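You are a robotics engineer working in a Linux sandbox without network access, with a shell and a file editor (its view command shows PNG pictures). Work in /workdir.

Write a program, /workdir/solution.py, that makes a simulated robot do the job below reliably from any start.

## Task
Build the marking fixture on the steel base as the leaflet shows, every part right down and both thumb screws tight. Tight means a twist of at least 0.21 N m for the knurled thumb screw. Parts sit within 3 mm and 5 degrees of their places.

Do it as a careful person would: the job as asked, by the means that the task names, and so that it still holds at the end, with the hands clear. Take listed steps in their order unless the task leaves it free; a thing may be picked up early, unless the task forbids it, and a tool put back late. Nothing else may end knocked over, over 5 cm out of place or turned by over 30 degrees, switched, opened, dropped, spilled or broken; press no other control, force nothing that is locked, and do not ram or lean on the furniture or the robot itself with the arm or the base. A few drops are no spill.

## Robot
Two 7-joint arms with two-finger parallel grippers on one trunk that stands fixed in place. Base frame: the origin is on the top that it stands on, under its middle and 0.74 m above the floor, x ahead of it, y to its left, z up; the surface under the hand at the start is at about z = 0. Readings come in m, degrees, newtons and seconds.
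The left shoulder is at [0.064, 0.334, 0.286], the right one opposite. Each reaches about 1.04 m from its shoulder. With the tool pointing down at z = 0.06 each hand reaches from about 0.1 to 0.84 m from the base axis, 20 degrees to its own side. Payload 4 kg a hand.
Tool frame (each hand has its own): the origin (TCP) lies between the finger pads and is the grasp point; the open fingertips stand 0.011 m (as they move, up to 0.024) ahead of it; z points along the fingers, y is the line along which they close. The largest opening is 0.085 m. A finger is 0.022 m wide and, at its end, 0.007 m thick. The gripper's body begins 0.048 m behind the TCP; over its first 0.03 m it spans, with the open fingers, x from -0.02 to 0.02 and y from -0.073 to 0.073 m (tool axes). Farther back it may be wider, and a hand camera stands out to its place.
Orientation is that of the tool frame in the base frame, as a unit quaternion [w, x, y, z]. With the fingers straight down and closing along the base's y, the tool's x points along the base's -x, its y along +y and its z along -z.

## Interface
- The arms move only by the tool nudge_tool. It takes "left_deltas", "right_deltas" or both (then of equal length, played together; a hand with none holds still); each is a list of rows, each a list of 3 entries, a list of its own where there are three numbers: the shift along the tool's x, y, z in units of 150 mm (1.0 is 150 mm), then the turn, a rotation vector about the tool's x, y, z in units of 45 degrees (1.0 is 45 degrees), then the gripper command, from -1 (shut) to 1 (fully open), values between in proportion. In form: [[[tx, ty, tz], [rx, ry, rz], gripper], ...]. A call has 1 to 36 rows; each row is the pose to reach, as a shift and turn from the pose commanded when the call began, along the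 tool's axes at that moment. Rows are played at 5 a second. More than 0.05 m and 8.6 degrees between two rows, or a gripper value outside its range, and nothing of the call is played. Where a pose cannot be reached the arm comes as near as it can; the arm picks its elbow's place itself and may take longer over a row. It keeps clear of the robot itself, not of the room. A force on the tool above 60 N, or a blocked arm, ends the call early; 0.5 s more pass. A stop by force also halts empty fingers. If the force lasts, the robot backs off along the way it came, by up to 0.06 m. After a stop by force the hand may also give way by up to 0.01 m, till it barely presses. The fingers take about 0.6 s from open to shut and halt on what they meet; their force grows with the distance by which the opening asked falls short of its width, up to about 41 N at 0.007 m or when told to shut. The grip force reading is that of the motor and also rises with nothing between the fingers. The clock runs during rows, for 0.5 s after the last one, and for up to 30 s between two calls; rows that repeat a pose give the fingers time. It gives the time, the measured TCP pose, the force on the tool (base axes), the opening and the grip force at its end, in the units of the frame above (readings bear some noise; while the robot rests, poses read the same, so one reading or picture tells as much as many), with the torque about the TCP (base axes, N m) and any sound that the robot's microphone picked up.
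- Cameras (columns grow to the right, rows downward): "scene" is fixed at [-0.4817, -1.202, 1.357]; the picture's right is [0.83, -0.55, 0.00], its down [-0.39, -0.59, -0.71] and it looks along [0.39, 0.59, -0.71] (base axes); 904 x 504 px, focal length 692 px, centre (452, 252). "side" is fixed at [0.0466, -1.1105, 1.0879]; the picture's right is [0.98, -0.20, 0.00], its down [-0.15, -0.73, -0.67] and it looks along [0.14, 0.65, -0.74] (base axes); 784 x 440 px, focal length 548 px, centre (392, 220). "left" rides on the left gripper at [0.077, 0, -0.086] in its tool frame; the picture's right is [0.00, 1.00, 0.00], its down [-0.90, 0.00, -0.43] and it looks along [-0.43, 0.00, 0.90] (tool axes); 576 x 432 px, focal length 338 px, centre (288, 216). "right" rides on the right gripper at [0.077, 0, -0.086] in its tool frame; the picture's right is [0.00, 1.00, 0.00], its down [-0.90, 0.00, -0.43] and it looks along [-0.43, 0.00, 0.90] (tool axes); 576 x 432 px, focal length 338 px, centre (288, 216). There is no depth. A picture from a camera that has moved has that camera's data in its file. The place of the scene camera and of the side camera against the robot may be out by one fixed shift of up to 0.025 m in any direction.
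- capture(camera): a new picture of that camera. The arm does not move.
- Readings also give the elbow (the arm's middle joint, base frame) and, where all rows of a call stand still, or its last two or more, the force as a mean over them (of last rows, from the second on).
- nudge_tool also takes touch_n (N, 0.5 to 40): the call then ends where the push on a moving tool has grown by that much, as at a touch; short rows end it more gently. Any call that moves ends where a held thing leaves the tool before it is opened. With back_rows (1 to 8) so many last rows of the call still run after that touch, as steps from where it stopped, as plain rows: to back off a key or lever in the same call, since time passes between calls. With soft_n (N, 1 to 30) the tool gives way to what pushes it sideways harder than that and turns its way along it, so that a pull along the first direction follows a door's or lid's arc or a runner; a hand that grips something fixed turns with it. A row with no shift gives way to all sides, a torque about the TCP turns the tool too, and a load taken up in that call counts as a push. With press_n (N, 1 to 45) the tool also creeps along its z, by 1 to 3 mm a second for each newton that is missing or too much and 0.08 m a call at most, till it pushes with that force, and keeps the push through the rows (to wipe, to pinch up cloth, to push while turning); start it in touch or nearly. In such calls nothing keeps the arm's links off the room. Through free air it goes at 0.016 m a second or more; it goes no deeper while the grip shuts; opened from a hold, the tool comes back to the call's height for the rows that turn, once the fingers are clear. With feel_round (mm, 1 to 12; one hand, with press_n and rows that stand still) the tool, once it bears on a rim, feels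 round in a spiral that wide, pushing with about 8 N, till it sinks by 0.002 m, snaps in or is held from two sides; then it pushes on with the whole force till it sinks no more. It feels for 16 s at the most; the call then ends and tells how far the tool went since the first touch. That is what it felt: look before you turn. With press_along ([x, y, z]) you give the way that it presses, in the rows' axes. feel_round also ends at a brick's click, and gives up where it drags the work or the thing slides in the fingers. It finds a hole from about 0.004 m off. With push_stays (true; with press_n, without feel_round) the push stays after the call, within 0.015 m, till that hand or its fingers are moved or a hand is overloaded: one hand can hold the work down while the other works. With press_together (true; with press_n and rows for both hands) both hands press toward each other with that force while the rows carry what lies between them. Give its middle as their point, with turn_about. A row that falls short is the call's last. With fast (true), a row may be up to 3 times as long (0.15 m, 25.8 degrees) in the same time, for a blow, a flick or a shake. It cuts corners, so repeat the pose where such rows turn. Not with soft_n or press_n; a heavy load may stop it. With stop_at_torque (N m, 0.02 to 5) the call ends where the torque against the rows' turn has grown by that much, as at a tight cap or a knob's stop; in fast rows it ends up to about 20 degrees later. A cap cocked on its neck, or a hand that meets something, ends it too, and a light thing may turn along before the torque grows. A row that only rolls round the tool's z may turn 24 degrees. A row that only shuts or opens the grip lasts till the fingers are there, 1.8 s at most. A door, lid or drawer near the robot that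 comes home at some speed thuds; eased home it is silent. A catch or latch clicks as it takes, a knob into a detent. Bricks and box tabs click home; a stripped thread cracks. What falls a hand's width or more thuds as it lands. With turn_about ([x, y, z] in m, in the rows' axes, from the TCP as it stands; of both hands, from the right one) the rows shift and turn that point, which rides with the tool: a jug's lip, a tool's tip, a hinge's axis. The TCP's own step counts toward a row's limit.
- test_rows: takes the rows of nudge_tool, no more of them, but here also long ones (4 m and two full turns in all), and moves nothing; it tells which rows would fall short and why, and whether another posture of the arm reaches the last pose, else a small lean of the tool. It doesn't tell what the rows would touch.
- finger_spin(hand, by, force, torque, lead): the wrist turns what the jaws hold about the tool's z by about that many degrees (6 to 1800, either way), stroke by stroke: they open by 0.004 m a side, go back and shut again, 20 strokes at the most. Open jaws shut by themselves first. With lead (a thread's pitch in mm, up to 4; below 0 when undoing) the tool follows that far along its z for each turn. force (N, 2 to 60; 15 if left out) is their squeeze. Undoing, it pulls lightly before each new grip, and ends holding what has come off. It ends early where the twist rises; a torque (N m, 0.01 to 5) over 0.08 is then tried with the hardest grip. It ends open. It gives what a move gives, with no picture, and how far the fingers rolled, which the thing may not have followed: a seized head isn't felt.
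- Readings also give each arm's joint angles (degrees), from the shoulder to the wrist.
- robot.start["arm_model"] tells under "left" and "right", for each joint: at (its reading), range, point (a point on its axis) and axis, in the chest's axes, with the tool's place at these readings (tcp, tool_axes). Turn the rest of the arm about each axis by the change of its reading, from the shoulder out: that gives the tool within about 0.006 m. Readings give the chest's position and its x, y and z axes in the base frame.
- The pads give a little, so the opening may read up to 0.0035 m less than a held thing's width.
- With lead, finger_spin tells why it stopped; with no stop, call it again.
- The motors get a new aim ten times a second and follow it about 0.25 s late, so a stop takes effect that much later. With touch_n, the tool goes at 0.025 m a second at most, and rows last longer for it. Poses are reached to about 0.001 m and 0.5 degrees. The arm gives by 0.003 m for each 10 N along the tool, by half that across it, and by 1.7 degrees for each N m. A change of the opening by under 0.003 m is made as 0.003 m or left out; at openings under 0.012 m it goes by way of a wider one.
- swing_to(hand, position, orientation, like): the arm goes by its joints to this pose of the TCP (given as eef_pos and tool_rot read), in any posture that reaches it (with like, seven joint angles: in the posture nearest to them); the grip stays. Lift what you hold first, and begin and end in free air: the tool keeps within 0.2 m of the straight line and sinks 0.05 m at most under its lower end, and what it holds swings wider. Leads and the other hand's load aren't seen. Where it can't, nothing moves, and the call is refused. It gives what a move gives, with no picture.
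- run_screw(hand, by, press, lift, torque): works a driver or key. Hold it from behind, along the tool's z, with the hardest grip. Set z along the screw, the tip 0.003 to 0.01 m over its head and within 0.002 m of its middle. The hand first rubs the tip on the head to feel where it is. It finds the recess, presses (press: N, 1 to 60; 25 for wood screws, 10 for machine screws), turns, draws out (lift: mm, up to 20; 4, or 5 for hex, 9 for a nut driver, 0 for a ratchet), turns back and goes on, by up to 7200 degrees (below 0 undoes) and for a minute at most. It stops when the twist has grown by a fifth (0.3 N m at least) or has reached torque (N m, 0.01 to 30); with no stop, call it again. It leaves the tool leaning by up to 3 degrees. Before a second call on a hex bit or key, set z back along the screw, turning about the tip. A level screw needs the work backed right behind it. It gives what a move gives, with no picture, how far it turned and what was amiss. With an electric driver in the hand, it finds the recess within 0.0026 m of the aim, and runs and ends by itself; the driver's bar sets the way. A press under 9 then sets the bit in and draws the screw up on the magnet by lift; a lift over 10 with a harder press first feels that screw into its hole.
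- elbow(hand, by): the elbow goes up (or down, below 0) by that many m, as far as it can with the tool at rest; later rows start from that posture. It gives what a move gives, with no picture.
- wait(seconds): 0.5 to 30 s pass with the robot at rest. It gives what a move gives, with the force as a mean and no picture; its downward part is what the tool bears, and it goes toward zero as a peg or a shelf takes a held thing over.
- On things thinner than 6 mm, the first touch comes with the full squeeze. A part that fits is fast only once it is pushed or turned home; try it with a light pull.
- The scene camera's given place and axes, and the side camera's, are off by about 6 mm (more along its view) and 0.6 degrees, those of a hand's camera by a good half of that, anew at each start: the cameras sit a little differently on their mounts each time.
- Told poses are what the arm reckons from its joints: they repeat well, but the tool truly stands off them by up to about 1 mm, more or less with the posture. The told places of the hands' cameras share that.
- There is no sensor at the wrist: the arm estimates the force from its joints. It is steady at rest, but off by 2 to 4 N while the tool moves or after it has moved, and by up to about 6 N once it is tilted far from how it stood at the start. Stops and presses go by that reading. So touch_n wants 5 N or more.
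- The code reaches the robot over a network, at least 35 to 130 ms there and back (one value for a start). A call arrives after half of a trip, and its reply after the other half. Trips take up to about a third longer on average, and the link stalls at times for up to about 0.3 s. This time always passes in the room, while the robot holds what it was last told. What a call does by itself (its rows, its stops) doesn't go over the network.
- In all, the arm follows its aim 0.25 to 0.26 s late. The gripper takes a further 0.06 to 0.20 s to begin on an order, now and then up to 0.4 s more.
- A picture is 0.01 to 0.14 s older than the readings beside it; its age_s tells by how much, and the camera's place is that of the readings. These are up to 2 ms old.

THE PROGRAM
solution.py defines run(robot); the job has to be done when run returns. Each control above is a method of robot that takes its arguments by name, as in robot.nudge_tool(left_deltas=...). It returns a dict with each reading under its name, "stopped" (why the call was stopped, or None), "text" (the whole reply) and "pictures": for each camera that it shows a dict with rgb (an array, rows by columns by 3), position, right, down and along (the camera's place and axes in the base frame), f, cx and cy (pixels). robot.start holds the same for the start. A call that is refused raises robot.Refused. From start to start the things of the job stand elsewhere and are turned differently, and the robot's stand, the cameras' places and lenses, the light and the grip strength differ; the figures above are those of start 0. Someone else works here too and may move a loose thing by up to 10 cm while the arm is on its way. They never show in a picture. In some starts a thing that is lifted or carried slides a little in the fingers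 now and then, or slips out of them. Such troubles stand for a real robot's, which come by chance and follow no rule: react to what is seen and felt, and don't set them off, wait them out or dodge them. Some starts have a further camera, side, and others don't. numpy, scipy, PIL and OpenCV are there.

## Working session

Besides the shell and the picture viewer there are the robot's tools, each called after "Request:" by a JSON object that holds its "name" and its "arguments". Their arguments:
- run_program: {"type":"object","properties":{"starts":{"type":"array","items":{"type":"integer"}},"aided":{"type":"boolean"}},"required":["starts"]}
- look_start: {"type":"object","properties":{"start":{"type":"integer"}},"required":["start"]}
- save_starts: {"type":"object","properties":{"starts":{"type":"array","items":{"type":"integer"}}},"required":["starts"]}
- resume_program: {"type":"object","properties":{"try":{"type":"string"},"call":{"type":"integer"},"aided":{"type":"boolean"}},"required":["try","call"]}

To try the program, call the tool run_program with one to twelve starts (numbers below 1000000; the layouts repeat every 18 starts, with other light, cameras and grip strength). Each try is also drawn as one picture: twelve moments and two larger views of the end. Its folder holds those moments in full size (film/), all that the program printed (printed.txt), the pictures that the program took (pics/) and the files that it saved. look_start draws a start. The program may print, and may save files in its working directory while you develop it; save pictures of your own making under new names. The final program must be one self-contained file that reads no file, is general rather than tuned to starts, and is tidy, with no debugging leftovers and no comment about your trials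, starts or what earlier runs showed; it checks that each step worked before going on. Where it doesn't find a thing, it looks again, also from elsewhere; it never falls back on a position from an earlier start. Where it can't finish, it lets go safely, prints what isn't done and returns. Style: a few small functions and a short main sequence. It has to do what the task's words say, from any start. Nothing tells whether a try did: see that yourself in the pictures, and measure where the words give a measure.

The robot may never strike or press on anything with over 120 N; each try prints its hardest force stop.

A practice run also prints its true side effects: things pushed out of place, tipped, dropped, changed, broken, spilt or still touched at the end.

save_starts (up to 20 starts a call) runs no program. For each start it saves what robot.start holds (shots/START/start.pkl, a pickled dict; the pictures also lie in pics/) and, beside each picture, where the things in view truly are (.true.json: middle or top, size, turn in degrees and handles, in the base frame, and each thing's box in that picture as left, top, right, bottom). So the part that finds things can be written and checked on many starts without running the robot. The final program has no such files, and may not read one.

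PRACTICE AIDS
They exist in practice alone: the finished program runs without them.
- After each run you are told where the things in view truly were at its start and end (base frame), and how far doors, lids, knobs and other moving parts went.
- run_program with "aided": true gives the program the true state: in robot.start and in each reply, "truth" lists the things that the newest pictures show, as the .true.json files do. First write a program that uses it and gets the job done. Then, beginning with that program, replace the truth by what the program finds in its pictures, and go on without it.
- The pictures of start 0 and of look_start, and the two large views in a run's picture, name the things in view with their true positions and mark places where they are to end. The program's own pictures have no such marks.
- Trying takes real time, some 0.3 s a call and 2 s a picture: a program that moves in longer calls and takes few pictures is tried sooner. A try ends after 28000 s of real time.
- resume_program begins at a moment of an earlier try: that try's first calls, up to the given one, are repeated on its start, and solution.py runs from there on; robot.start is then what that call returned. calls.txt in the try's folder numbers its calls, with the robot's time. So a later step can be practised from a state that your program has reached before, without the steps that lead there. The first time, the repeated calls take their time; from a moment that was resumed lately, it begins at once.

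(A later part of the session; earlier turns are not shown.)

```bash
cd /workdir && ls && cat mk.sh && wc -l src/*.py && cat src/a_geometry.py src/b_arm.py
```

```text
body.py
col1.py
crops.py
data
dev_list.py
dv.py
ed.py
kin0.py
lg.py
lib0.py
meas1.py
mk.sh
mkfinal.py
mkr.py
mkx.py
old
pics
runs
sheet.py
shots
show_survey.py
showlog.py
solution.py
src
start0
t_base.py
t_bench.py
t_case.py
t_close.py
t_dbg.py
t_find.py
t_flip.py
t_held.py
t_leaf.py
t_mask.py
t_mast.py
t_mem.py
t_moved.py
t_mv.py
t_odd.py
t_one.py
t_ortho.py
t_over.py
t_pass.py
t_ph.py
t_plan.py
t_post.py
t_rand.py
t_seat.py
t_see.py
t_stat.py
t_stat2.py
t_sw.py
t_tint.py
t_tint2.py
t_why.py
t_x.py
tf.sh
tp.sh
tq.sh
tr.sh
util0.py
v
variants.py
x1.py
x10.py
x2.py
x3.py
x4.py
x5.py
x6.py
x7.py
x8.py
x9.py
#!/bin/sh
# mk.sh [final]
cd /workdir
if [ "$1" = final ]; then python mkfinal.py
else for f in src/[a-g]_*.py src/y_log.py $1; do cat $f; echo; done > solution.py; fi
python -c "import ast;ast.parse(open('solution.py').read())" && wc -l solution.py
  169 src/a_geometry.py
  230 src/b_arm.py
  126 src/c_things.py
  343 src/d_vision.py
  201 src/e_bench.py
  258 src/f_grips.py
  273 src/g_skills.py
   52 src/x_dev.py
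   33 src/x_survey.py
  103 src/y_log.py
    2 src/z_drop.py
   27 src/z_looks.py
 1817 total
"""Builds the marking fixture on the steel base, in the order of the leaflet.

The hand cameras find every thing by matching its known shape. Each part is taken with a grip that
leaves the hand room both where it lies and where it goes, felt into its place, and checked there.
Lengths are in metres (shapes in millimetres), angles in degrees, poses are 4 x 4 matrices.
"""
import collections
import contextlib
import functools
import itertools
from dataclasses import dataclass, field

import cv2
import numpy as np
from scipy.sparse.csgraph import dijkstra
from scipy.spatial.transform import Rotation

MM = 0.001
UP = np.array([0.0, 0.0, 1.0])
CHANCE = np.random.default_rng(0)
BOX_LINES = np.array([[np.roll((0, a, b), k), np.roll((1, 0, 0), k)] for k in range(3) for a in (1, -1) for b in (1, -1)])
RIM_LINES = np.array([[(np.cos(a), np.sin(a), z), (-0.13 * np.sin(a), 0.13 * np.cos(a), 0)]
                      for a in np.arange(24) * np.pi / 12 for z in (1, -1)])


class Trouble(Exception):
    """A step did not work."""


class Lost(Trouble):
    """A thing is nowhere to be seen."""


# ---------------------------------------------------------------- poses and solids

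def pose(place=(0, 0, 0), rotvec=(0, 0, 0)):
    frame = np.eye(4)
    frame[:3, :3] = Rotation.from_rotvec(rotvec, degrees=True).as_matrix()
    frame[:3, 3] = place
    return frame


def shift(x=0.0, y=0.0, z=0.0):
    return pose((x, y, z))


def turn(x=0.0, y=0.0, z=0.0):
    return pose(rotvec=(x, y, z))


def rotvec(frame):
    return Rotation.from_matrix(frame[..., :3, :3]).as_rotvec(degrees=True)


def apply(frame, points):
    return points @ np.swapaxes(frame[..., :3, :3], -1, -2) + frame[..., None, :3, 3]


def inverse(frame):
    return np.linalg.inv(frame)


def length(vectors):
    return np.linalg.norm(vectors, axis=-1)


def unit(vectors):
    return vectors / (length(vectors)[..., None] + 1e-12)


def tilt(frame):
    return np.degrees(np.arccos(np.clip(frame[2, 2], -1, 1)))


def turned_about(point, rotation):
    """The motion that turns a thing about this point."""
    return pose(point, rotation) @ pose(-np.asarray(point))


@dataclass
class Solid:
    """A union of boxes and cylinders: their frames, their half sizes and which of them are round."""
    frames: np.ndarray = field(default_factory=lambda: np.zeros((0, 4, 4)))
    halves: np.ndarray = field(default_factory=lambda: np.zeros((0, 3)))
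    round: np.ndarray = field(default_factory=lambda: np.zeros(0, bool))

    def __add__(self, other):
        return Solid(*(np.concatenate(pair) for pair in zip(vars(self).values(), vars(other).values())))

    def at(self, frame):
        return Solid(frame @ self.frames, self.halves, self.round)

    def grown(self, by):
        return Solid(self.frames, self.halves + by, self.round)

    def near(self, point, reach):
        """The pieces of the solid that may lie within reach of the point."""
        kept = length(self.frames[:, :3, 3] - point) - length(self.halves) < reach
        return Solid(self.frames[kept], self.halves[kept], self.round[kept])

    def middle(self):
        return np.average(self.frames[:, :3, 3], 0, self.halves.prod(1))

    def distance(self, points):
        """How far each point lies outside the solid (below 0: inside)."""
        nearest = np.full(points.shape[:-1], np.inf)
        for frame, half, is_round in zip(self.frames, self.halves, self.round):
            x, y, z = np.moveaxis(abs((points - frame[:3, 3]) @ frame[:3, :3]), -1, 0)
            over = np.array([np.hypot(x, y) - half[0], z - half[2]] if is_round else
                            [x - half[0], y - half[1], z - half[2]])
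            outside = np.sqrt((np.maximum(over, 0) ** 2).sum(0))
            nearest = np.minimum(nearest, outside + np.minimum(over.max(0), 0))
        return nearest

    def hides(self, eye, points, grow=-0.3 * MM):
        """Whether the solid stands between the eye and each point."""
        back, half = inverse(self.frames), self.halves[..., None] + grow
        start = apply(back, eye[None]).swapaxes(1, 2)
        way = back[:, :3, :3] @ (points - eye).T + 1e-12
        near, far = -start / way - half / abs(way), -start / way + half / abs(way)
        start, way, radius = start[self.round, :2], way[self.round, :2], half[self.round, 0]
        a, b = (way ** 2).sum(1), (way * start).sum(1)
        square = b * b - a * ((start ** 2).sum(1) - radius ** 2)
        root = np.sign(square) * np.sqrt(abs(square))
        near[self.round, :2], far[self.round, :2] = ((-b - root) / a)[:, None], ((-b + root) / a)[:, None]
        return (np.maximum(near.max(1), 0) < np.minimum(far.min(1), 1)).any(0)

    def lines(self, eye):
        """The solid's edges and outlines as seen from the eye: their middles, and the ways from there to their ends."""
        lines = []
        for frame, half, is_round in zip(self.frames, self.halves, self.round):
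            unit_lines = BOX_LINES
            if is_round:
                x, y, _ = (eye - frame[:3, 3]) @ frame[:3, :3]
                sides = np.arctan2(y, x) + np.arccos(min(1, half[0] / np.hypot(x, y))) * np.array([1, -1])
                unit_lines = np.vstack([RIM_LINES, [[(np.cos(a), np.sin(a), 0), UP] for a in sides]])
            unit_lines = unit_lines[(unit_lines[:, 0, half == 0] >= 0).all(1)]
            lines.append(unit_lines * half @ frame[:3, :3].T + [frame[:3, 3], (0, 0, 0)])
        return np.concatenate(lines).swapaxes(0, 1)

    def edges(self, eye=np.ones(3)):
        """Points along these lines, and the way that the line runs at each."""
        middles, ways = self.lines(eye)
        counts = np.minimum(np.ceil(length(ways) / (1.5 * MM)), 14).astype(int)
        which = np.repeat(np.arange(len(counts)), counts)
        shares = 1 - (2 * (np.cumsum(counts)[which] - np.arange(len(which))) - 1) / counts[which]
        return middles[which] + 0.9 * shares[:, None] * ways[which], unit(ways[which])

    def lowest(self):
        """The height of the solid's lowest point."""
        x, y, z = (abs(self.frames[:, 2, :3]) * self.halves).T
        return (self.frames[:, 2, 3] - z - np.where(self.round, np.hypot(x, y), x + y)).min()


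def box(x, y, z, is_round=False):
    """A box between these (low, high) limits, in millimetres."""
    low, high = np.array([x, y, z], float).T * MM
    return Solid(pose((low + high) / 2)[None], (high - low)[None] / 2, np.array([is_round]))


def rod(radius, low, high, x=0, y=0):
    """An upright cylinder, in millimetres."""
    return box((x - radius, x + radius), (y - radius, y + radius), (low, high), True)


def union(solids):
    return sum(solids, Solid())


# ---------------------------------------------------------------- the robot

OPEN = 0.085
DOWN = turn(y=180)
PARKED = np.array([0.0, -30, 0, 55, 0, 95, 0])
CAMERA = pose((0.077, 0, -0.0865), (-20.0, -20.0, 88.37))
MAST = (rod(47, 0, 58) + rod(36, 58, 85) + box((-120, 74), (-31, 31), (82, 108))
        + rod(20, 0, 800).at(pose((0, 0, 0.09), (0, -16, 0))))
ARM_FEET = union(rod(47, 0, 300, 60, y) + box((-5, 60), (y - 30, y + 30), (0, 130)) for y in (330, -330))


def fingertip(opening):
    """How far the fingertips stand ahead of the TCP at this opening."""
    return np.sqrt(0.0572 ** 2 - (opening / 2 - 0.005) ** 2) - 0.033


@functools.cache
def hand_balls(opening):
    """The hand as balls in the tool frame: rows of x, y, z and radius."""
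    side, tip = opening / 2 / MM, fingertip(opening) / MM
    finger = [(x, side + y, tip - z, 0) for x in (-11, -5.5, 0, 5.5, 11)
              for y, z in ((0, 0), (3.5, 0), (7, 0), (0, 7), (13, 7), (0, 14), (13, 14), (0, 22), (14, 22))]
    knuckle, joint = np.array([0, 58, -62 - 0.3 * side, 12]), np.array([0, side + 21, tip - 47, 12])
    links = [*np.linspace(joint, knuckle, 4), (0, side + 8, tip - 32, 7), (0, side + 7, tip - 47, 11),
             (0, side / 2 + 10, tip - 65, 12), (0, 12, -62, 13), (0, 32, -80, 13)]
    finger += [np.add(ball, (x, 0, 0, 0)) for ball in links for x in (-7, 7)]
    half = finger + [(62, 28, -160, 22), (-42, 6, -100, 17), (-42, 6, -115, 17)]
    body = [(82, 0, -102, 22), (55, 0, -118, 12), (62, 0, -160, 22)] + [(0, 0, -z, 41) for z in range(125, 260, 25)]
    return np.vstack([half, np.multiply(half, (1, -1, 1, 1)), body]) * MM


def clearance(balls, frames, solid):
    """The least gap between the solid and these balls, for each frame that they are put in."""
    return (solid.distance(apply(frames, balls[:, :3])) - balls[:, 3]).min(-1)


class Arm:
    """One arm: its kinematics, its readings and its commands."""

    def __init__(self, robot, side):
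        model, chest = robot.start["arm_model"][side], np.array(robot.start["chest position"])
        self.robot, self.side, self.sign, self.opening, self.load = robot, side, 1 if side == "left" else -1, OPEN, None
        self.known_angles, self.limits = np.array(model["at"]), np.array(model["range"])
        self.pivots, self.axes = np.array(model["point"]) + chest, unit(np.array(model["axis"]))
        self.known_tool = pose(model["tcp"] + chest, rotvec(np.array(model["tool_axes"]).T))
        self.mount_error, self.bench_tint, self.dead_ends = np.zeros(6), np.array([-0.265, -0.16, 4.9]), np.zeros((0, 7))
        self.read(robot.start)

    def read(self, reply):
        w, *xyz = reply[self.side + "_tool_rot"]
        self.tool = pose(reply[self.side + "_eef_pos"], Rotation.from_quat([*xyz, w]).as_rotvec(degrees=True))
        self.angles = np.array(reply[self.side + "_joint angles"])
        self.force = np.array(reply[self.side + "_contact_force"])
        self.width = reply[self.side + "_width"]
        return reply

    def call(self, control, **arguments):
        try:
            return self.read(control(**arguments))
        except self.robot.Refused as refusal:
            raise Trouble(str(refusal))

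    def chain(self, angles):
        """For rows of joint angles: the tool's poses, and each joint's place and axis."""
        frames, pivots, axes = np.tile(np.eye(4), (len(angles), 1, 1)), [], []
        for pivot, axis, change in zip(self.pivots, self.axes, (angles - self.known_angles).T):
            pivots.append(frames[:, :3, :3] @ pivot + frames[:, :3, 3])
            axes.append(frames[:, :3, :3] @ axis)
            step = np.tile(np.eye(4), (len(angles), 1, 1))
            step[:, :3, :3] = Rotation.from_rotvec(change[:, None] * axis, degrees=True).as_matrix()
            step[:, :3, 3] = pivot - step[:, :3, :3] @ pivot
            frames = frames @ step
        return frames @ self.known_tool, np.stack(pivots, 1), np.stack(axes, 1)

    def solve(self, goals, angles, rounds=25):
        """Joint angles near the given ones that reach the goals, and whether they do within the limits."""
        for _ in range(rounds):
            tools, pivots, axes = self.chain(angles)
            miss = np.hstack([goals[:, :3, 3] - tools[:, :3, 3], 0.3 * np.radians(rotvec(goals @ inverse(tools)))])
            slope = np.concatenate([np.cross(axes, tools[:, None, :3, 3] - pivots), 0.3 * axes], 2)
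            normal = slope.swapaxes(1, 2) @ slope + 1e-4 * np.eye(6)
            step = np.degrees(slope @ np.linalg.solve(normal, miss[..., None]))[..., 0]
            angles = angles + step / np.maximum(1, abs(step).max(1, keepdims=True) / 25)
        return angles, length(miss) < MM

    def slack(self, angles):
        return np.minimum(angles - self.limits[:, 0], self.limits[:, 1] - angles).min(-1)

    def shun(self, angles):
        """Remembers a posture that turned out to be of no use."""
        self.dead_ends = np.vstack([self.dead_ends, angles])

    def postures(self, goals):
        """Several postures for each goal: which goal each is for, and its joint angles."""
        upright = self.chain(np.zeros((1, 7)))[2][0, :, 2]
        wrists = (goals @ shift(z=-0.31))[:, :3, 3] - self.pivots[0]
        seeds = [((heading - swivel) * upright[0], 25, swivel * upright[2], 100, 0, 55, 0)
                 for heading in np.degrees(np.arctan2(wrists[:, 1], wrists[:, 0])) for swivel in (-70, -35, 0, 35, 70)]
        which = np.repeat(np.arange(len(goals)), 5)
        angles, reached = self.solve(goals[which], np.reshape(seeds, (-1, 7)))
        angles = (angles + 180) % 360 - 180
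        x, y, _ = self.chain(angles)[1][:, 3].T
        behind_mast = (x < -0.12) & (self.sign * y < 0.15)
        good = reached & (self.slack(angles) > 3) & ~behind_mast
        return which[good], angles[good]

    def links(self, angles):
        """The upper arm and forearm as balls (middles, radii) for rows of joint angles, and the tool's poses."""
        tools, pivots, _ = self.chain(angles)
        runs = [np.linspace(pivots[:, a], pivots[:, b], n, axis=1) for a, b, n in ((1, 3, 8), (3, 5, 7), (5, 6, 4))]
        return np.concatenate(runs, 1), np.repeat([0.06, 0.05, 0.045], [8, 7, 4]), tools

    def balls(self):
        """The arm and its hand as they stand, as balls."""
        (middles,), radii, _ = self.links(self.angles[None])
        hand = hand_balls(self.width)
        return np.vstack([np.c_[middles, radii], np.c_[apply(self.tool, hand[:, :3]), hand[:, 3]]])

    def solid(self, angles):
        """The arm in this posture, as something to keep clear of."""
        (middles,), radii, (tool,) = self.links(angles[None])
        hand = box((-60, 102), (-78, 78), (-180, 25)) + (self.load.kind.solid.at(self.load.held) if self.load else Solid())
        return hand.at(tool) + union(rod(r, -r, r).at(pose(middle)) for middle, r in zip(middles, radii / MM))

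    def gaps(self, angles, room, balls):
        """For rows of joint angles: the gap of the links and that of the hand, to the room and to the arm itself."""
        middles, radii, tools = self.links(angles)
        hand = apply(tools, balls[:, :3])
        links = (room.distance(middles) - radii).min(1)
        wrist = (ARM_FEET.distance(middles[:, 9:]) - radii[9:]).min(1)
        own = (length(hand[:, ::3, None] - middles[:, None, :8]) - radii[:8] - balls[::3, None, 3]).min((1, 2))
        return np.minimum.reduce([links, wrist, own]), ((room + ARM_FEET).distance(hand) - balls[:, 3]).min(1)

    def play(self, goals, **options):
        """Plays these tool poses as rows."""
        steps = inverse(self.tool) @ np.array(goals)
        grip = float(np.clip(2 * self.opening / OPEN - 1, -1, 1))
        rows = [[(step[:3, 3] / 0.15).tolist(), (rotvec(step) / 45).tolist(), grip] for step in steps]
        return self.call(self.robot.nudge_tool, **{self.side + "_deltas": rows}, **options)

    def line(self, goal, stride=0.03, **options):
        """Moves the tool straight to the goal."""
        step = inverse(self.tool) @ goal
        count = int(min(36, 1 + max(length(step[:3, 3]) / stride, length(rotvec(step)) / 7)))
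        shares = np.arange(1, count + 1) / count
        return self.play([self.tool @ pose(step[:3, 3] * s, rotvec(step) * s) for s in shares], **options)

    def grip(self, opening):
        self.opening = opening
        self.play([self.tool] * 3)

    def trace(self, angles):
        """Takes the tool by rows along the curve that it would follow to this posture, and tells whether it got there."""
        tools = self.chain(np.linspace(self.angles, angles, 400))[0]
        steps = inverse(tools[:-1]) @ tools[1:]
        progress = np.cumsum(np.maximum(length(steps[:, :3, 3]) / 0.03, length(rotvec(steps)) / 6)).astype(int)
        goals = tools[[*np.nonzero(np.diff(progress))[0] + 1, -1]]
        for first in range(0, len(goals), 12):
            self.play(goals[first:first + 12])
            if length((self.tool - goals[first:first + 12][-1])[:3, 3]) > 0.01:
                return False
        return True

    def swing(self, angles, may_split=True):
        """Goes by the joints to this posture, by halves or by rows if need be, and tells whether it got there."""
        goal = self.chain(angles[None])[0][0]
        *xyz, w = Rotation.from_matrix(goal[:3, :3]).as_quat().tolist()
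        try:
            reply = self.read(self.robot.swing_to(hand=self.side, position=goal[:3, 3].tolist(),
                                                  orientation=[w, *xyz], like=angles.tolist()))
        except self.robot.Refused:
            print("   REFUSED", may_split, self.angles.round(), angles.round(), __import__("sys").exc_info()[1])  # DEV
            halves = ((self.angles + angles) / 2, angles)
            return all(self.swing(half, False) for half in halves) if may_split else self.trace(angles)
        if abs(self.angles - angles).max() > 30: print("   POSTURE", self.angles.round(), angles.round())  # DEV
        if reply["stopped"]:
            raise Trouble(reply["stopped"])
        return True


def route(arm, start, goal, room, balls):
    """Postures that take the arm from one posture to another with room to spare, or None."""
    def gaps(angles):
        return np.minimum(*arm.gaps(angles, room, balls))

    @functools.cache
    def is_clear(first, last):
        count = 2 + int(abs(stops[last] - stops[first]).max() / 3)
        return gaps(np.linspace(stops[first], stops[last], count)).min() > wanted

    ends = np.array([start, goal])
    wanted = min(0.02, gaps(ends).min() - 3 * MM)
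    raised = [arm.solve(shift(z=height) @ arm.chain(ends)[0], ends)[0] for height in (0.07, 0.18)]
    spread = np.linspace(0.2, 1.5, 150)[:, None] * (25, 15, 25, 15, 25, 20, 30) * CHANCE.normal(size=(150, 7))
    upright = [ends * (1, share, 1, 1, 1, 1, 1) for share in (0.6, 0.3, 0)] + [ends * (1, 0, 1, 0, 1, 0, 1) + PARKED * (0, 0, 0, 1, 0, 1, 0)]
    stops = np.vstack([*raised, *upright, CHANCE.permutation(np.linspace(*raised[1], 150)) + spread])
    stops = np.vstack([ends, stops[(arm.slack(stops) > 4) & (gaps(stops) > wanted)]])
    costs = length(stops[:, None] - stops) + 20
    for _ in range(250):
        path, onward = [0], dijkstra(costs, indices=1, return_predecessors=True)[1]
        while onward[path[-1]] >= 0:
            path.append(onward[path[-1]])
        blocked = next((leg for leg in zip(path, path[1:]) if not is_clear(*leg)), None)
        if blocked is None:
            return stops[path[1:]] if path[1:] else None
        costs[blocked] = costs[blocked[::-1]] = np.inf
    return None


def travel(arm, postures, room, balls, least):
    """Takes the arm to the handiest one of these postures that it finds a way to, and tells whether it did."""
    if not len(postures):
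        return False
    gaps = np.minimum(*arm.gaps(postures, room, balls))
    costs = length(postures - arm.angles) + 2 * abs(postures[:, 2]) + 4000 * np.maximum(0.05 - gaps, 0)
    for index in [i for i in np.argsort(costs) if gaps[i] > least][:4]:
        path = route(arm, arm.angles, postures[index], room, balls)
        if path is not None and all(arm.swing(posture) for posture in path):
            return True
    if len(postures) == 1: print("   NOWAY", gaps, arm.angles.round(), postures.round())  # DEV
    return False


def aims(eye, target):
    """Tool poses that put the hand's camera at the eye, looking at the target."""
    along = unit(np.subtract(target, eye))
    lean = unit(np.cross(-UP, along)) * np.degrees(np.arccos(-along[2]))
    return np.array([pose(eye, lean) @ DOWN @ turn(z=roll) @ inverse(CAMERA) for roll in range(0, 360, 15)])
```

```bash
cd /workdir && cat src/c_things.py src/e_bench.py
```

```text
# ---------------------------------------------------------------- the things

# Colours as limits of log red/green, log blue/green and log brightness, each against the bench top.
STEEL = ((0.05, 0.0, -0.9), (0.37, 0.3, 3))
GREY = ((0.07, -0.03, -5), (0.42, 0.35, 3))
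BRASS = ((0.0, -3, -1.5), (0.9, -0.42, 3))
WOOD = ((0.18, -0.4, -0.8), (0.68, -0.04, 1))
ORANGE = ((0.62, -3, -2), (3, -0.4, 2))
BLUE = ((-3, 0.3, -2), (-0.2, 3, 2))
COLOURS = (STEEL, GREY, BRASS, WOOD, ORANGE, BLUE)
SPINS = tuple(turn(z=angle) for angle in range(0, 360, 15))
HALF_TURNS = SPINS[::12]


@dataclass(eq=False)
class Kind:
    """A kind of thing. Its shape has its foot at the origin and z up, as it sits in the fixture."""
    name: str
    count: int
    colour: tuple
    solid: Solid
    coloured: Solid = None                            # the piece of it that has the colour
    mirrors: bool = False                             # only its upper side shows the colour
    marks: Solid = field(default_factory=Solid)       # holes and other lines on its faces
    levels: tuple = ()                                # heights (mm) at which a large thing's foot is looked for
    twins: tuple = SPINS[:1]                          # turns that its outline hardly tells apart
    turns: tuple = SPINS                              # turns that make no difference
    holds: tuple = ()                                 # ways to grip it: see sides and ends
    resting: tuple = ()                               # tilts in which it can be set down on the bench
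    rest: Solid = field(default_factory=Solid)        # what it stands on at first

    def __post_init__(self):
        self.coloured = self.coloured or self.solid
        self.is_round, self.size = self.solid.round.all(), self.solid.halves.max()


@dataclass(eq=False)
class Thing:
    kind: Kind
    frame: np.ndarray
    rating: float = 1.0
    mounted: bool = False

    def solid(self):
        return self.kind.solid.at(self.frame)

    def middle(self):
        return self.solid().middle()


def rims(radius, height, places):
    return union(rod(radius, height, height, x, y) for x, y in places)


def sides(width, low, high, *headings):
    """Holds across a part: the width between the fingers, the stretch of its axis that they may cover, and its turn."""
    return tuple((width, low, high, turn(z=heading)) for heading in headings)


def ends(height):
    """The hold from end to end of a round part, for one that lies too near something to be held across."""
    return ((height, -8, 9, shift(z=height / 2 * MM) @ turn(x=90)),)


def either_way_up(turns, height=0):
    return turns + tuple(pose((0, 0, height * MM), (180, 0, 0)) @ each for each in turns)


def slab(width, length_, low, high, x=0, y=0):
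    return box((x - width / 2, x + width / 2), (y - length_ / 2, y + length_ / 2), (low, high))


SCREW_HOLES, DOWEL_HOLES, POST_HOLES = ([(x, y), (x, -y)] for x, y in ((-28, 135), (-42, 108), (45, 120)))
SPIGOT_HOLES, PIN_HOLES = [(-28, y) for y in (70, 0, -70)], [(-8, y) for y in (41, -29, -99)]
BASE_MARKS = rims(4.1, 18, SCREW_HOLES) + rims(6.2, 18, DOWEL_HOLES) + union(slab(14.4, 14.4, 18, 18, *at) for at in POST_HOLES)
PLATE_MARKS = union(rims(radius, face, places) for face in (0, 10)
                    for radius, places in ((4.2, SCREW_HOLES), (6.2, DOWEL_HOLES), (8, SPIGOT_HOLES), (5, PIN_HOLES)))
CARD = slab(2, 420, 0, 297).at(pose((-0.096, 0, 0.002), (0, 27, 0)))
BOLTS = union(rod(6, 18, 21, x, y) for x in (60, -60) for y in (160, -160))
PLATE_REST = slab(66, 12, -12, 0, y=100) + slab(66, 12, -12, 0, y=-100) + slab(12, 200, -12, -8)
SHIELD_REST = slab(56, 170, -6, 0) + slab(56, 17, 0, 13, y=76) + slab(56, 17, 0, 13, y=-76)

BASE = Kind("steel base", 1, STEEL, slab(140, 340, 0, 18), marks=BASE_MARKS, levels=(0,))
LEAFLET = Kind("leaflet", 1, STEEL, CARD + slab(193, 420, 0, 2), slab(16, 420, 0, 15, x=-88), levels=(0,), twins=HALF_TURNS,
               rest=slab(160, 410, 0, 40, x=15))
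SCREW_BLOCK = Kind("screw block", 1, WOOD, slab(110, 210, 0, 16), levels=(0,))
SPIGOT_BLOCK = Kind("spigot block", 1, WOOD, slab(115, 230, 0, 16), levels=(0,))
PLATE = Kind("nest plate", 1, BLUE, slab(58, 300, 0, 10), marks=PLATE_MARKS.at(shift(x=28 * MM)), levels=(12, 0, 24),
             twins=either_way_up(HALF_TURNS), turns=SPINS[:1], holds=sides(58, 0, 10, 90, 270), rest=PLATE_REST)
SHIELD = Kind("beam shield", 1, ORANGE, slab(4, 232, 0, 85), levels=(6,), holds=sides(4, 55, 85, 90), rest=SHIELD_REST,
              turns=either_way_up(HALF_TURNS, 85))
POST = Kind("grooved post", 2, GREY, slab(14, 14, 0, 15) + slab(24, 20, 15, 85), mirrors=True,
            marks=slab(8.8, 10.8, 85, 85, x=7.6) + slab(0, 4.6, 27, 78, x=12),
            twins=either_way_up(SPINS[::6]), turns=SPINS[:1],
            holds=sides(20, 20, 85, 0, 180) + sides(24, 20, 85, 90, 270), resting=(0, 90))
SPIGOT = Kind("spigot", 3, STEEL, rod(7.8, 0, 10) + rod(24, 10, 20.5) + rod(22.5, 20.5, 22), mirrors=True,
              marks=rims(4, 22, [(0, 0)]), holds=sides(48, 10, 21, 0), resting=(0, 70, 90))
SCREW = Kind("thumb screw", 2, GREY, rod(3, 0, 16) + rod(7.7, 16, 29.5) + rod(13.6, 29.5, 40.3), resting=(90,),
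             holds=sides(28, 29, 40, 0) + ends(40))
PIN = Kind("brass pin", 3, BRASS, rod(4.8, 0, 10) + rod(6.5, 10, 37) + rod(5.5, 37, 38), resting=(0, 90),
           holds=sides(13, 10, 37, 0) + ends(38), twins=either_way_up(SPINS[:1]))
DOWEL = Kind("dowel", 2, STEEL, rod(4.5, 0, 30) + rod(6, 1.5, 28.5), mirrors=True, holds=sides(12, 2, 29, 0) + ends(30), resting=(0,),
             turns=either_way_up(SPINS, 30))
LARGE, SMALL = (LEAFLET, SHIELD, PLATE, SPIGOT_BLOCK, SCREW_BLOCK), (POST, SPIGOT, SCREW, PIN, DOWEL)
REGIONS = {LEAFLET: ((0.3, 0), (0.12, 0.15)), SCREW_BLOCK: ((0.08, -0.3), (0.42, 0.3))}


@dataclass
class Step:
    """A part's place on the base: where (mm), its foot's height there, how deep it goes in, and its heading."""
    kind: Kind
    place: tuple
    foot: float
    depth: float
    heading: float = 0

    def seat(self, base):
        return base @ pose(np.array([*self.place, self.foot]) * MM, (0, 0, self.heading))


STEPS = ([Step(DOWEL, at, 3, 15) for at in DOWEL_HOLES] + [Step(PLATE, (-28, 0), 18, 15)]
         + [Step(SCREW, at, 18, 10) for at in SCREW_HOLES] + [Step(SPIGOT, at, 18, 10) for at in SPIGOT_HOLES]
         + [Step(PIN, at, 18, 10) for at in PIN_HOLES]
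         + [Step(POST, POST_HOLES[0], 3, 15, -90), Step(POST, POST_HOLES[1], 3, 15, 90), Step(SHIELD, (45, 0), 30, 58)])


# ---------------------------------------------------------------- the bench

LOFT = 0.115
SURE = 0.55
WALLS = box((505, 700), (-1500, 800), (0, 1500)) + box((-900, 700), (600, 800), (0, 1500))
TOP = box((-900, 900), (-1500, 1500), (-200, 0))
GROUND = box((-340, 500), (-595, 595), (-1, 0))
CLUTTER = TOP.at(shift(z=0.095))
SIGHTS = ((0.3, 0.42), (0.05, 0.47), (-0.17, 0.45), (0.05, 0.27), (-0.13, 0.13), (0.15, 0.12))


def is_at(thing, expected):
    return expected is not None and thing.kind is expected.kind and length(thing.middle() - expected.middle()) < 0.03


class Bench:
    """What is known of the things on the bench, and the looking that keeps it up to date."""

    def __init__(self, robot):
        self.robot, self.arms, self.things, self.rests = robot, [Arm(robot, "left"), Arm(robot, "right")], [], {}
        self.middle, self.bases, self.leads, self.leniency = np.array([0.17, -0.17, 0]), {}, [], 0.08
        self.leaflet_zone = box((380, 900), (-500, 500), (0, 280))

    def other(self, arm):
        return self.arms[arm is self.arms[0]]

    def as_reckoned(self, arm, frame):
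        """This pose as that arm reckons it, going by where it saw the base."""
        return self.bases[arm] @ inverse(self.things[0].frame) @ frame

    def loose(self, kind, least=-np.inf):
        return [thing for thing in self.things if thing.kind is kind and not thing.mounted and thing.rating >= least]

    def unmounted(self, kind):
        return kind.count - sum(thing.mounted for thing in self.things if thing.kind is kind)

    def missing(self, kind):
        return self.unmounted(kind) - len(self.loose(kind, SURE))

    def scene(self, *but):
        """All that may hide a thing."""
        things = [thing.solid() for thing in self.things if thing not in but and (thing.rating >= SURE or not thing.kind.holds)]
        return union([MAST, ARM_FEET, WALLS.at(pose(self.middle)), *self.rests.values(), *things])

    def room(self, *but):
        """All that an arm may run into, but for the bench top and the other arm."""
        things = [thing.solid() for thing in self.things if thing not in but]
        unseen = Solid() if self.loose(LEAFLET) else self.leaflet_zone
        return union([MAST, WALLS.at(pose(self.middle)), unseen, *self.rests.values(), *things])

    def airspace(self, arm, other_angles):
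        """All that this arm has to keep clear of on its way, with the other one in that posture."""
        return self.room() + CLUTTER + self.other(arm).solid(other_angles)

    def go(self, arm, postures, least=4 * MM):
        """Takes the arm to one of these postures, high over the bench, and tells whether it found a way."""
        balls = arm.load.balls() if arm.load else hand_balls(arm.width)
        return travel(arm, postures, self.airspace(arm, self.other(arm).angles), balls, least)

    def park(self, arm):
        if abs(arm.angles - PARKED).max() > 15 and not self.go(arm, PARKED[None]):
            raise Trouble(f"the {arm.side} arm cannot get out of the way")

    def view(self, arm):
        arm.read(self.robot.wait(seconds=0.5))
        picture = self.robot.capture(camera=arm.side)["pictures"][arm.side]
        return View(picture, arm, np.vstack([each.balls() for each in self.arms]))

    def look(self, arm, target, distance, lean, count, rolls=slice(None)):
        """Up to so many views of the target, from different sides."""
        self.park(self.other(arm))
        if arm.opening < OPEN:
            arm.grip(OPEN)
        headings = CHANCE.uniform(0, 360) + 137.5 * np.arange(12)
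        ways = [(turn(z=heading) @ turn(y=lean * share))[:3, 2] for share in (1, 0.4) for heading in headings]
        spots = target + 0.04 * np.array(ways) * (1, 1, 0)
        scene, views, taken = self.scene(*[t for t in self.things if length(t.middle() - target) < 0.02]), [], []
        for way in sorted(ways, key=lambda way: round(3 * scene.hides(target + distance * way, spots).mean())):
            if len(views) < count and all(length(way - other) > np.radians(0.8 * lean) for other in taken):
                if self.go(arm, arm.postures(aims(target + distance * way, target)[rolls])[1], least=0.012):
                    views.append(self.view(arm))
                    taken.append(way)
        return views

    def overview(self, stray=0.0):
        """Views of the whole bench; with stray, from nearer by and aimed up to so far off the usual sights."""
        views = []
        for arm, sight in itertools.product(self.arms, SIGHTS):
            x, y = sight + CHANCE.uniform(-stray, stray, 2)
            views += self.look(arm, self.middle + (x, y * arm.sign, 0), 0.44 - stray, 15 + 100 * stray, 1)
        return views

    def close_up(self, thing, count=3):
        """Near views of the thing from several sides."""
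        views, middle = [], thing.middle()
        arms = sorted(self.arms, key=lambda arm: arm.sign * (self.middle[1] - middle[1]))
        for distance, arm in itertools.product((0.22, 0.3, 0.4), arms):
            if len(views) < 2:
                views += self.look(arm, middle, distance + 0.8 * thing.kind.size, 28, count)
        return views

    def search(self, kind, views, expected=None):
        """Doubts the things of this kind that the views do not show where they were, and looks for those that are missing."""
        for thing in self.loose(kind):
            if (kind.holds or thing.rating < 0.65) and witnesses(thing, views, self.scene(thing), 0.6):
                thing.rating = confirm(thing, views, self.scene(thing))
        if views and self.missing(kind):
            offset, reach = REGIONS.get(kind, ((0.08, 0), (0.415, 0.59)))
            scene = self.scene(*[thing for thing in self.loose(kind) if thing.rating < SURE])
            found = find(kind, self.missing(kind), views, scene, self.middle[:2] + offset, reach)
            for thing in found:
                thing.rating += self.leniency * is_at(thing, expected)
            sure = [thing for thing in found if thing.rating >= SURE]
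            known = [old for old in self.loose(kind) if all(length((old.middle() - new.middle())[:2]) > 0.015 for new in sure)]
            self.things = [thing for thing in self.things if thing not in self.loose(kind)]
            self.things += sorted(known + sure, key=lambda thing: -thing.rating)[:self.unmounted(kind)]
            self.leads += [thing for thing in found if thing not in self.things]

    def update(self, views, expected=None):
        """Brings all that is known up to date with these views; a thing that was expected needs less proof."""
        for kind in LARGE:
            self.search(kind, views, expected)
            for thing in self.loose(kind):
                self.rests.setdefault(kind, kind.rest.at(min(twins(kind, thing.frame), key=lambda frame: tilt(frame) > 90)))
        if any(self.rests[PLATE].distance(plate.solid().edges()[0]).min() < -4 * MM for plate in self.loose(PLATE, SURE)):
            self.rests[PLATE] = Solid()  # The plate has pushed its rest away.
        fixture = [thing for thing in self.things if thing.mounted and thing.kind in (BASE, PLATE)]
        known = [thing.solid() for thing in self.things if thing not in fixture and (thing.mounted or thing.kind in (LEAFLET, SHIELD))]
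        known += [BOLTS.at(fixture[0].frame), *(thing.kind.marks.at(thing.frame) for thing in fixture)]
        for view in views:
            view.discount(GROUND.at(pose(self.middle)), union(known), union(thing.solid() for thing in fixture))
        for kind in SMALL:
            self.search(kind, views, expected)
            for view in views:
                view.ignore(view.covered(union(thing.solid() for thing in self.loose(kind, SURE)), 3 * MM))

    def examine(self, thing):
        """Forgets a thing that is thought to be there, looks at its place from near by, and gives what is really there."""
        views = self.close_up(thing)
        self.things = [other for other in self.things if other is not thing]
        self.update(views, thing)
        self.leads = [lead for lead in self.leads if not is_at(lead, thing)]
        return [other for other in self.loose(thing.kind, SURE) if is_at(other, thing)]

    def follow_leads(self, kind):
        """Looks at the likeliest places of the missing things of this kind."""
        for _ in range(4):
            leads = [thing for thing in self.loose(kind) if thing.rating < SURE]
            leads += sorted([lead for lead in self.leads if lead.kind is kind], key=lambda lead: -lead.rating)
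            if leads and self.missing(kind):
                self.examine(leads[0])

    def locate(self, kind, choice):
        """A loose part of this kind, just seen from near by; one that lies on the base comes first."""
        for rounds in range(8):
            self.leniency = 0.08 + 0.025 * max(rounds - 1, 0)
            self.follow_leads(kind)
            if self.missing(kind) and (rounds == 0 or not self.loose(kind, SURE)):
                self.update(self.overview(min(0.03 * rounds, 0.1)))
                self.follow_leads(kind)
            parts = sorted(self.loose(kind, SURE), key=lambda part: (self.things[0].solid().distance(part.middle()) > 0.04, part.middle()[1]))
            for part in self.examine(parts[choice % len(parts)]) if parts else []:
                return part
        raise Lost(f"no {kind.name} is to be seen")

    def find_base(self):
        """Finds the steel base from above, and with it the walls."""
        views = []
        for arm in self.arms:
            arm.line(shift(z=max(0, 0.34 - arm.tool[2, 3])) @ arm.tool)
        for arm in 2 * self.arms:
            views += [view for y in (-0.1, 0.05) for view in self.look(arm, np.array([0.27, y, 0]), 0.46, 12, 1)]
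            found = find(BASE, 1, views, self.scene(), (0.28, 0), (0.2, 0.3))
            if found and found[0].rating > 0.4:
                return found[0]
        raise Trouble("the steel base is not to be seen")

    def calibrate(self, arm, base):
        """Finds how the arm's camera is mounted, and where the base is by that arm's reckoning."""
        views = [view for first in range(0, 24, 6) for view in self.look(arm, self.middle, 0.3, 20, 1, slice(first, first + 3))]
        seen = Thing(BASE, shift(z=-base.frame[2, 3]) @ base.frame)
        for reach in (12 * MM, 4 * MM):
            support = fit(seen, views, self.scene(base), (20, 20, 0.2, 0.1, 0.1, 5), reach=reach, calibrate=arm)
        self.bases[arm] = base.frame = seen.frame
        return len(views) > 2 and support > 0.6

    def survey(self):
        """Finds the base, sets up the cameras on it, and finds all else."""
        base = self.find_base()
        self.middle = base.middle() * (1, 1, 0)
        self.leaflet_zone = box((200, 500), (-380, 380), (0, 280)).at(pose(self.middle))
        base.rating, base.mounted, self.things = 1, True, [base]
        views = self.overview()
        self.search(LEAFLET, views)
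        for arm in self.arms:
            if not any(self.calibrate(arm, base) for _ in range(3)):
                raise Trouble(f"the {arm.side} camera gives no clear view of the base")
        self.things, self.leads = [base], []
        self.update(views)
        for kind in LARGE:
            self.follow_leads(kind)
```

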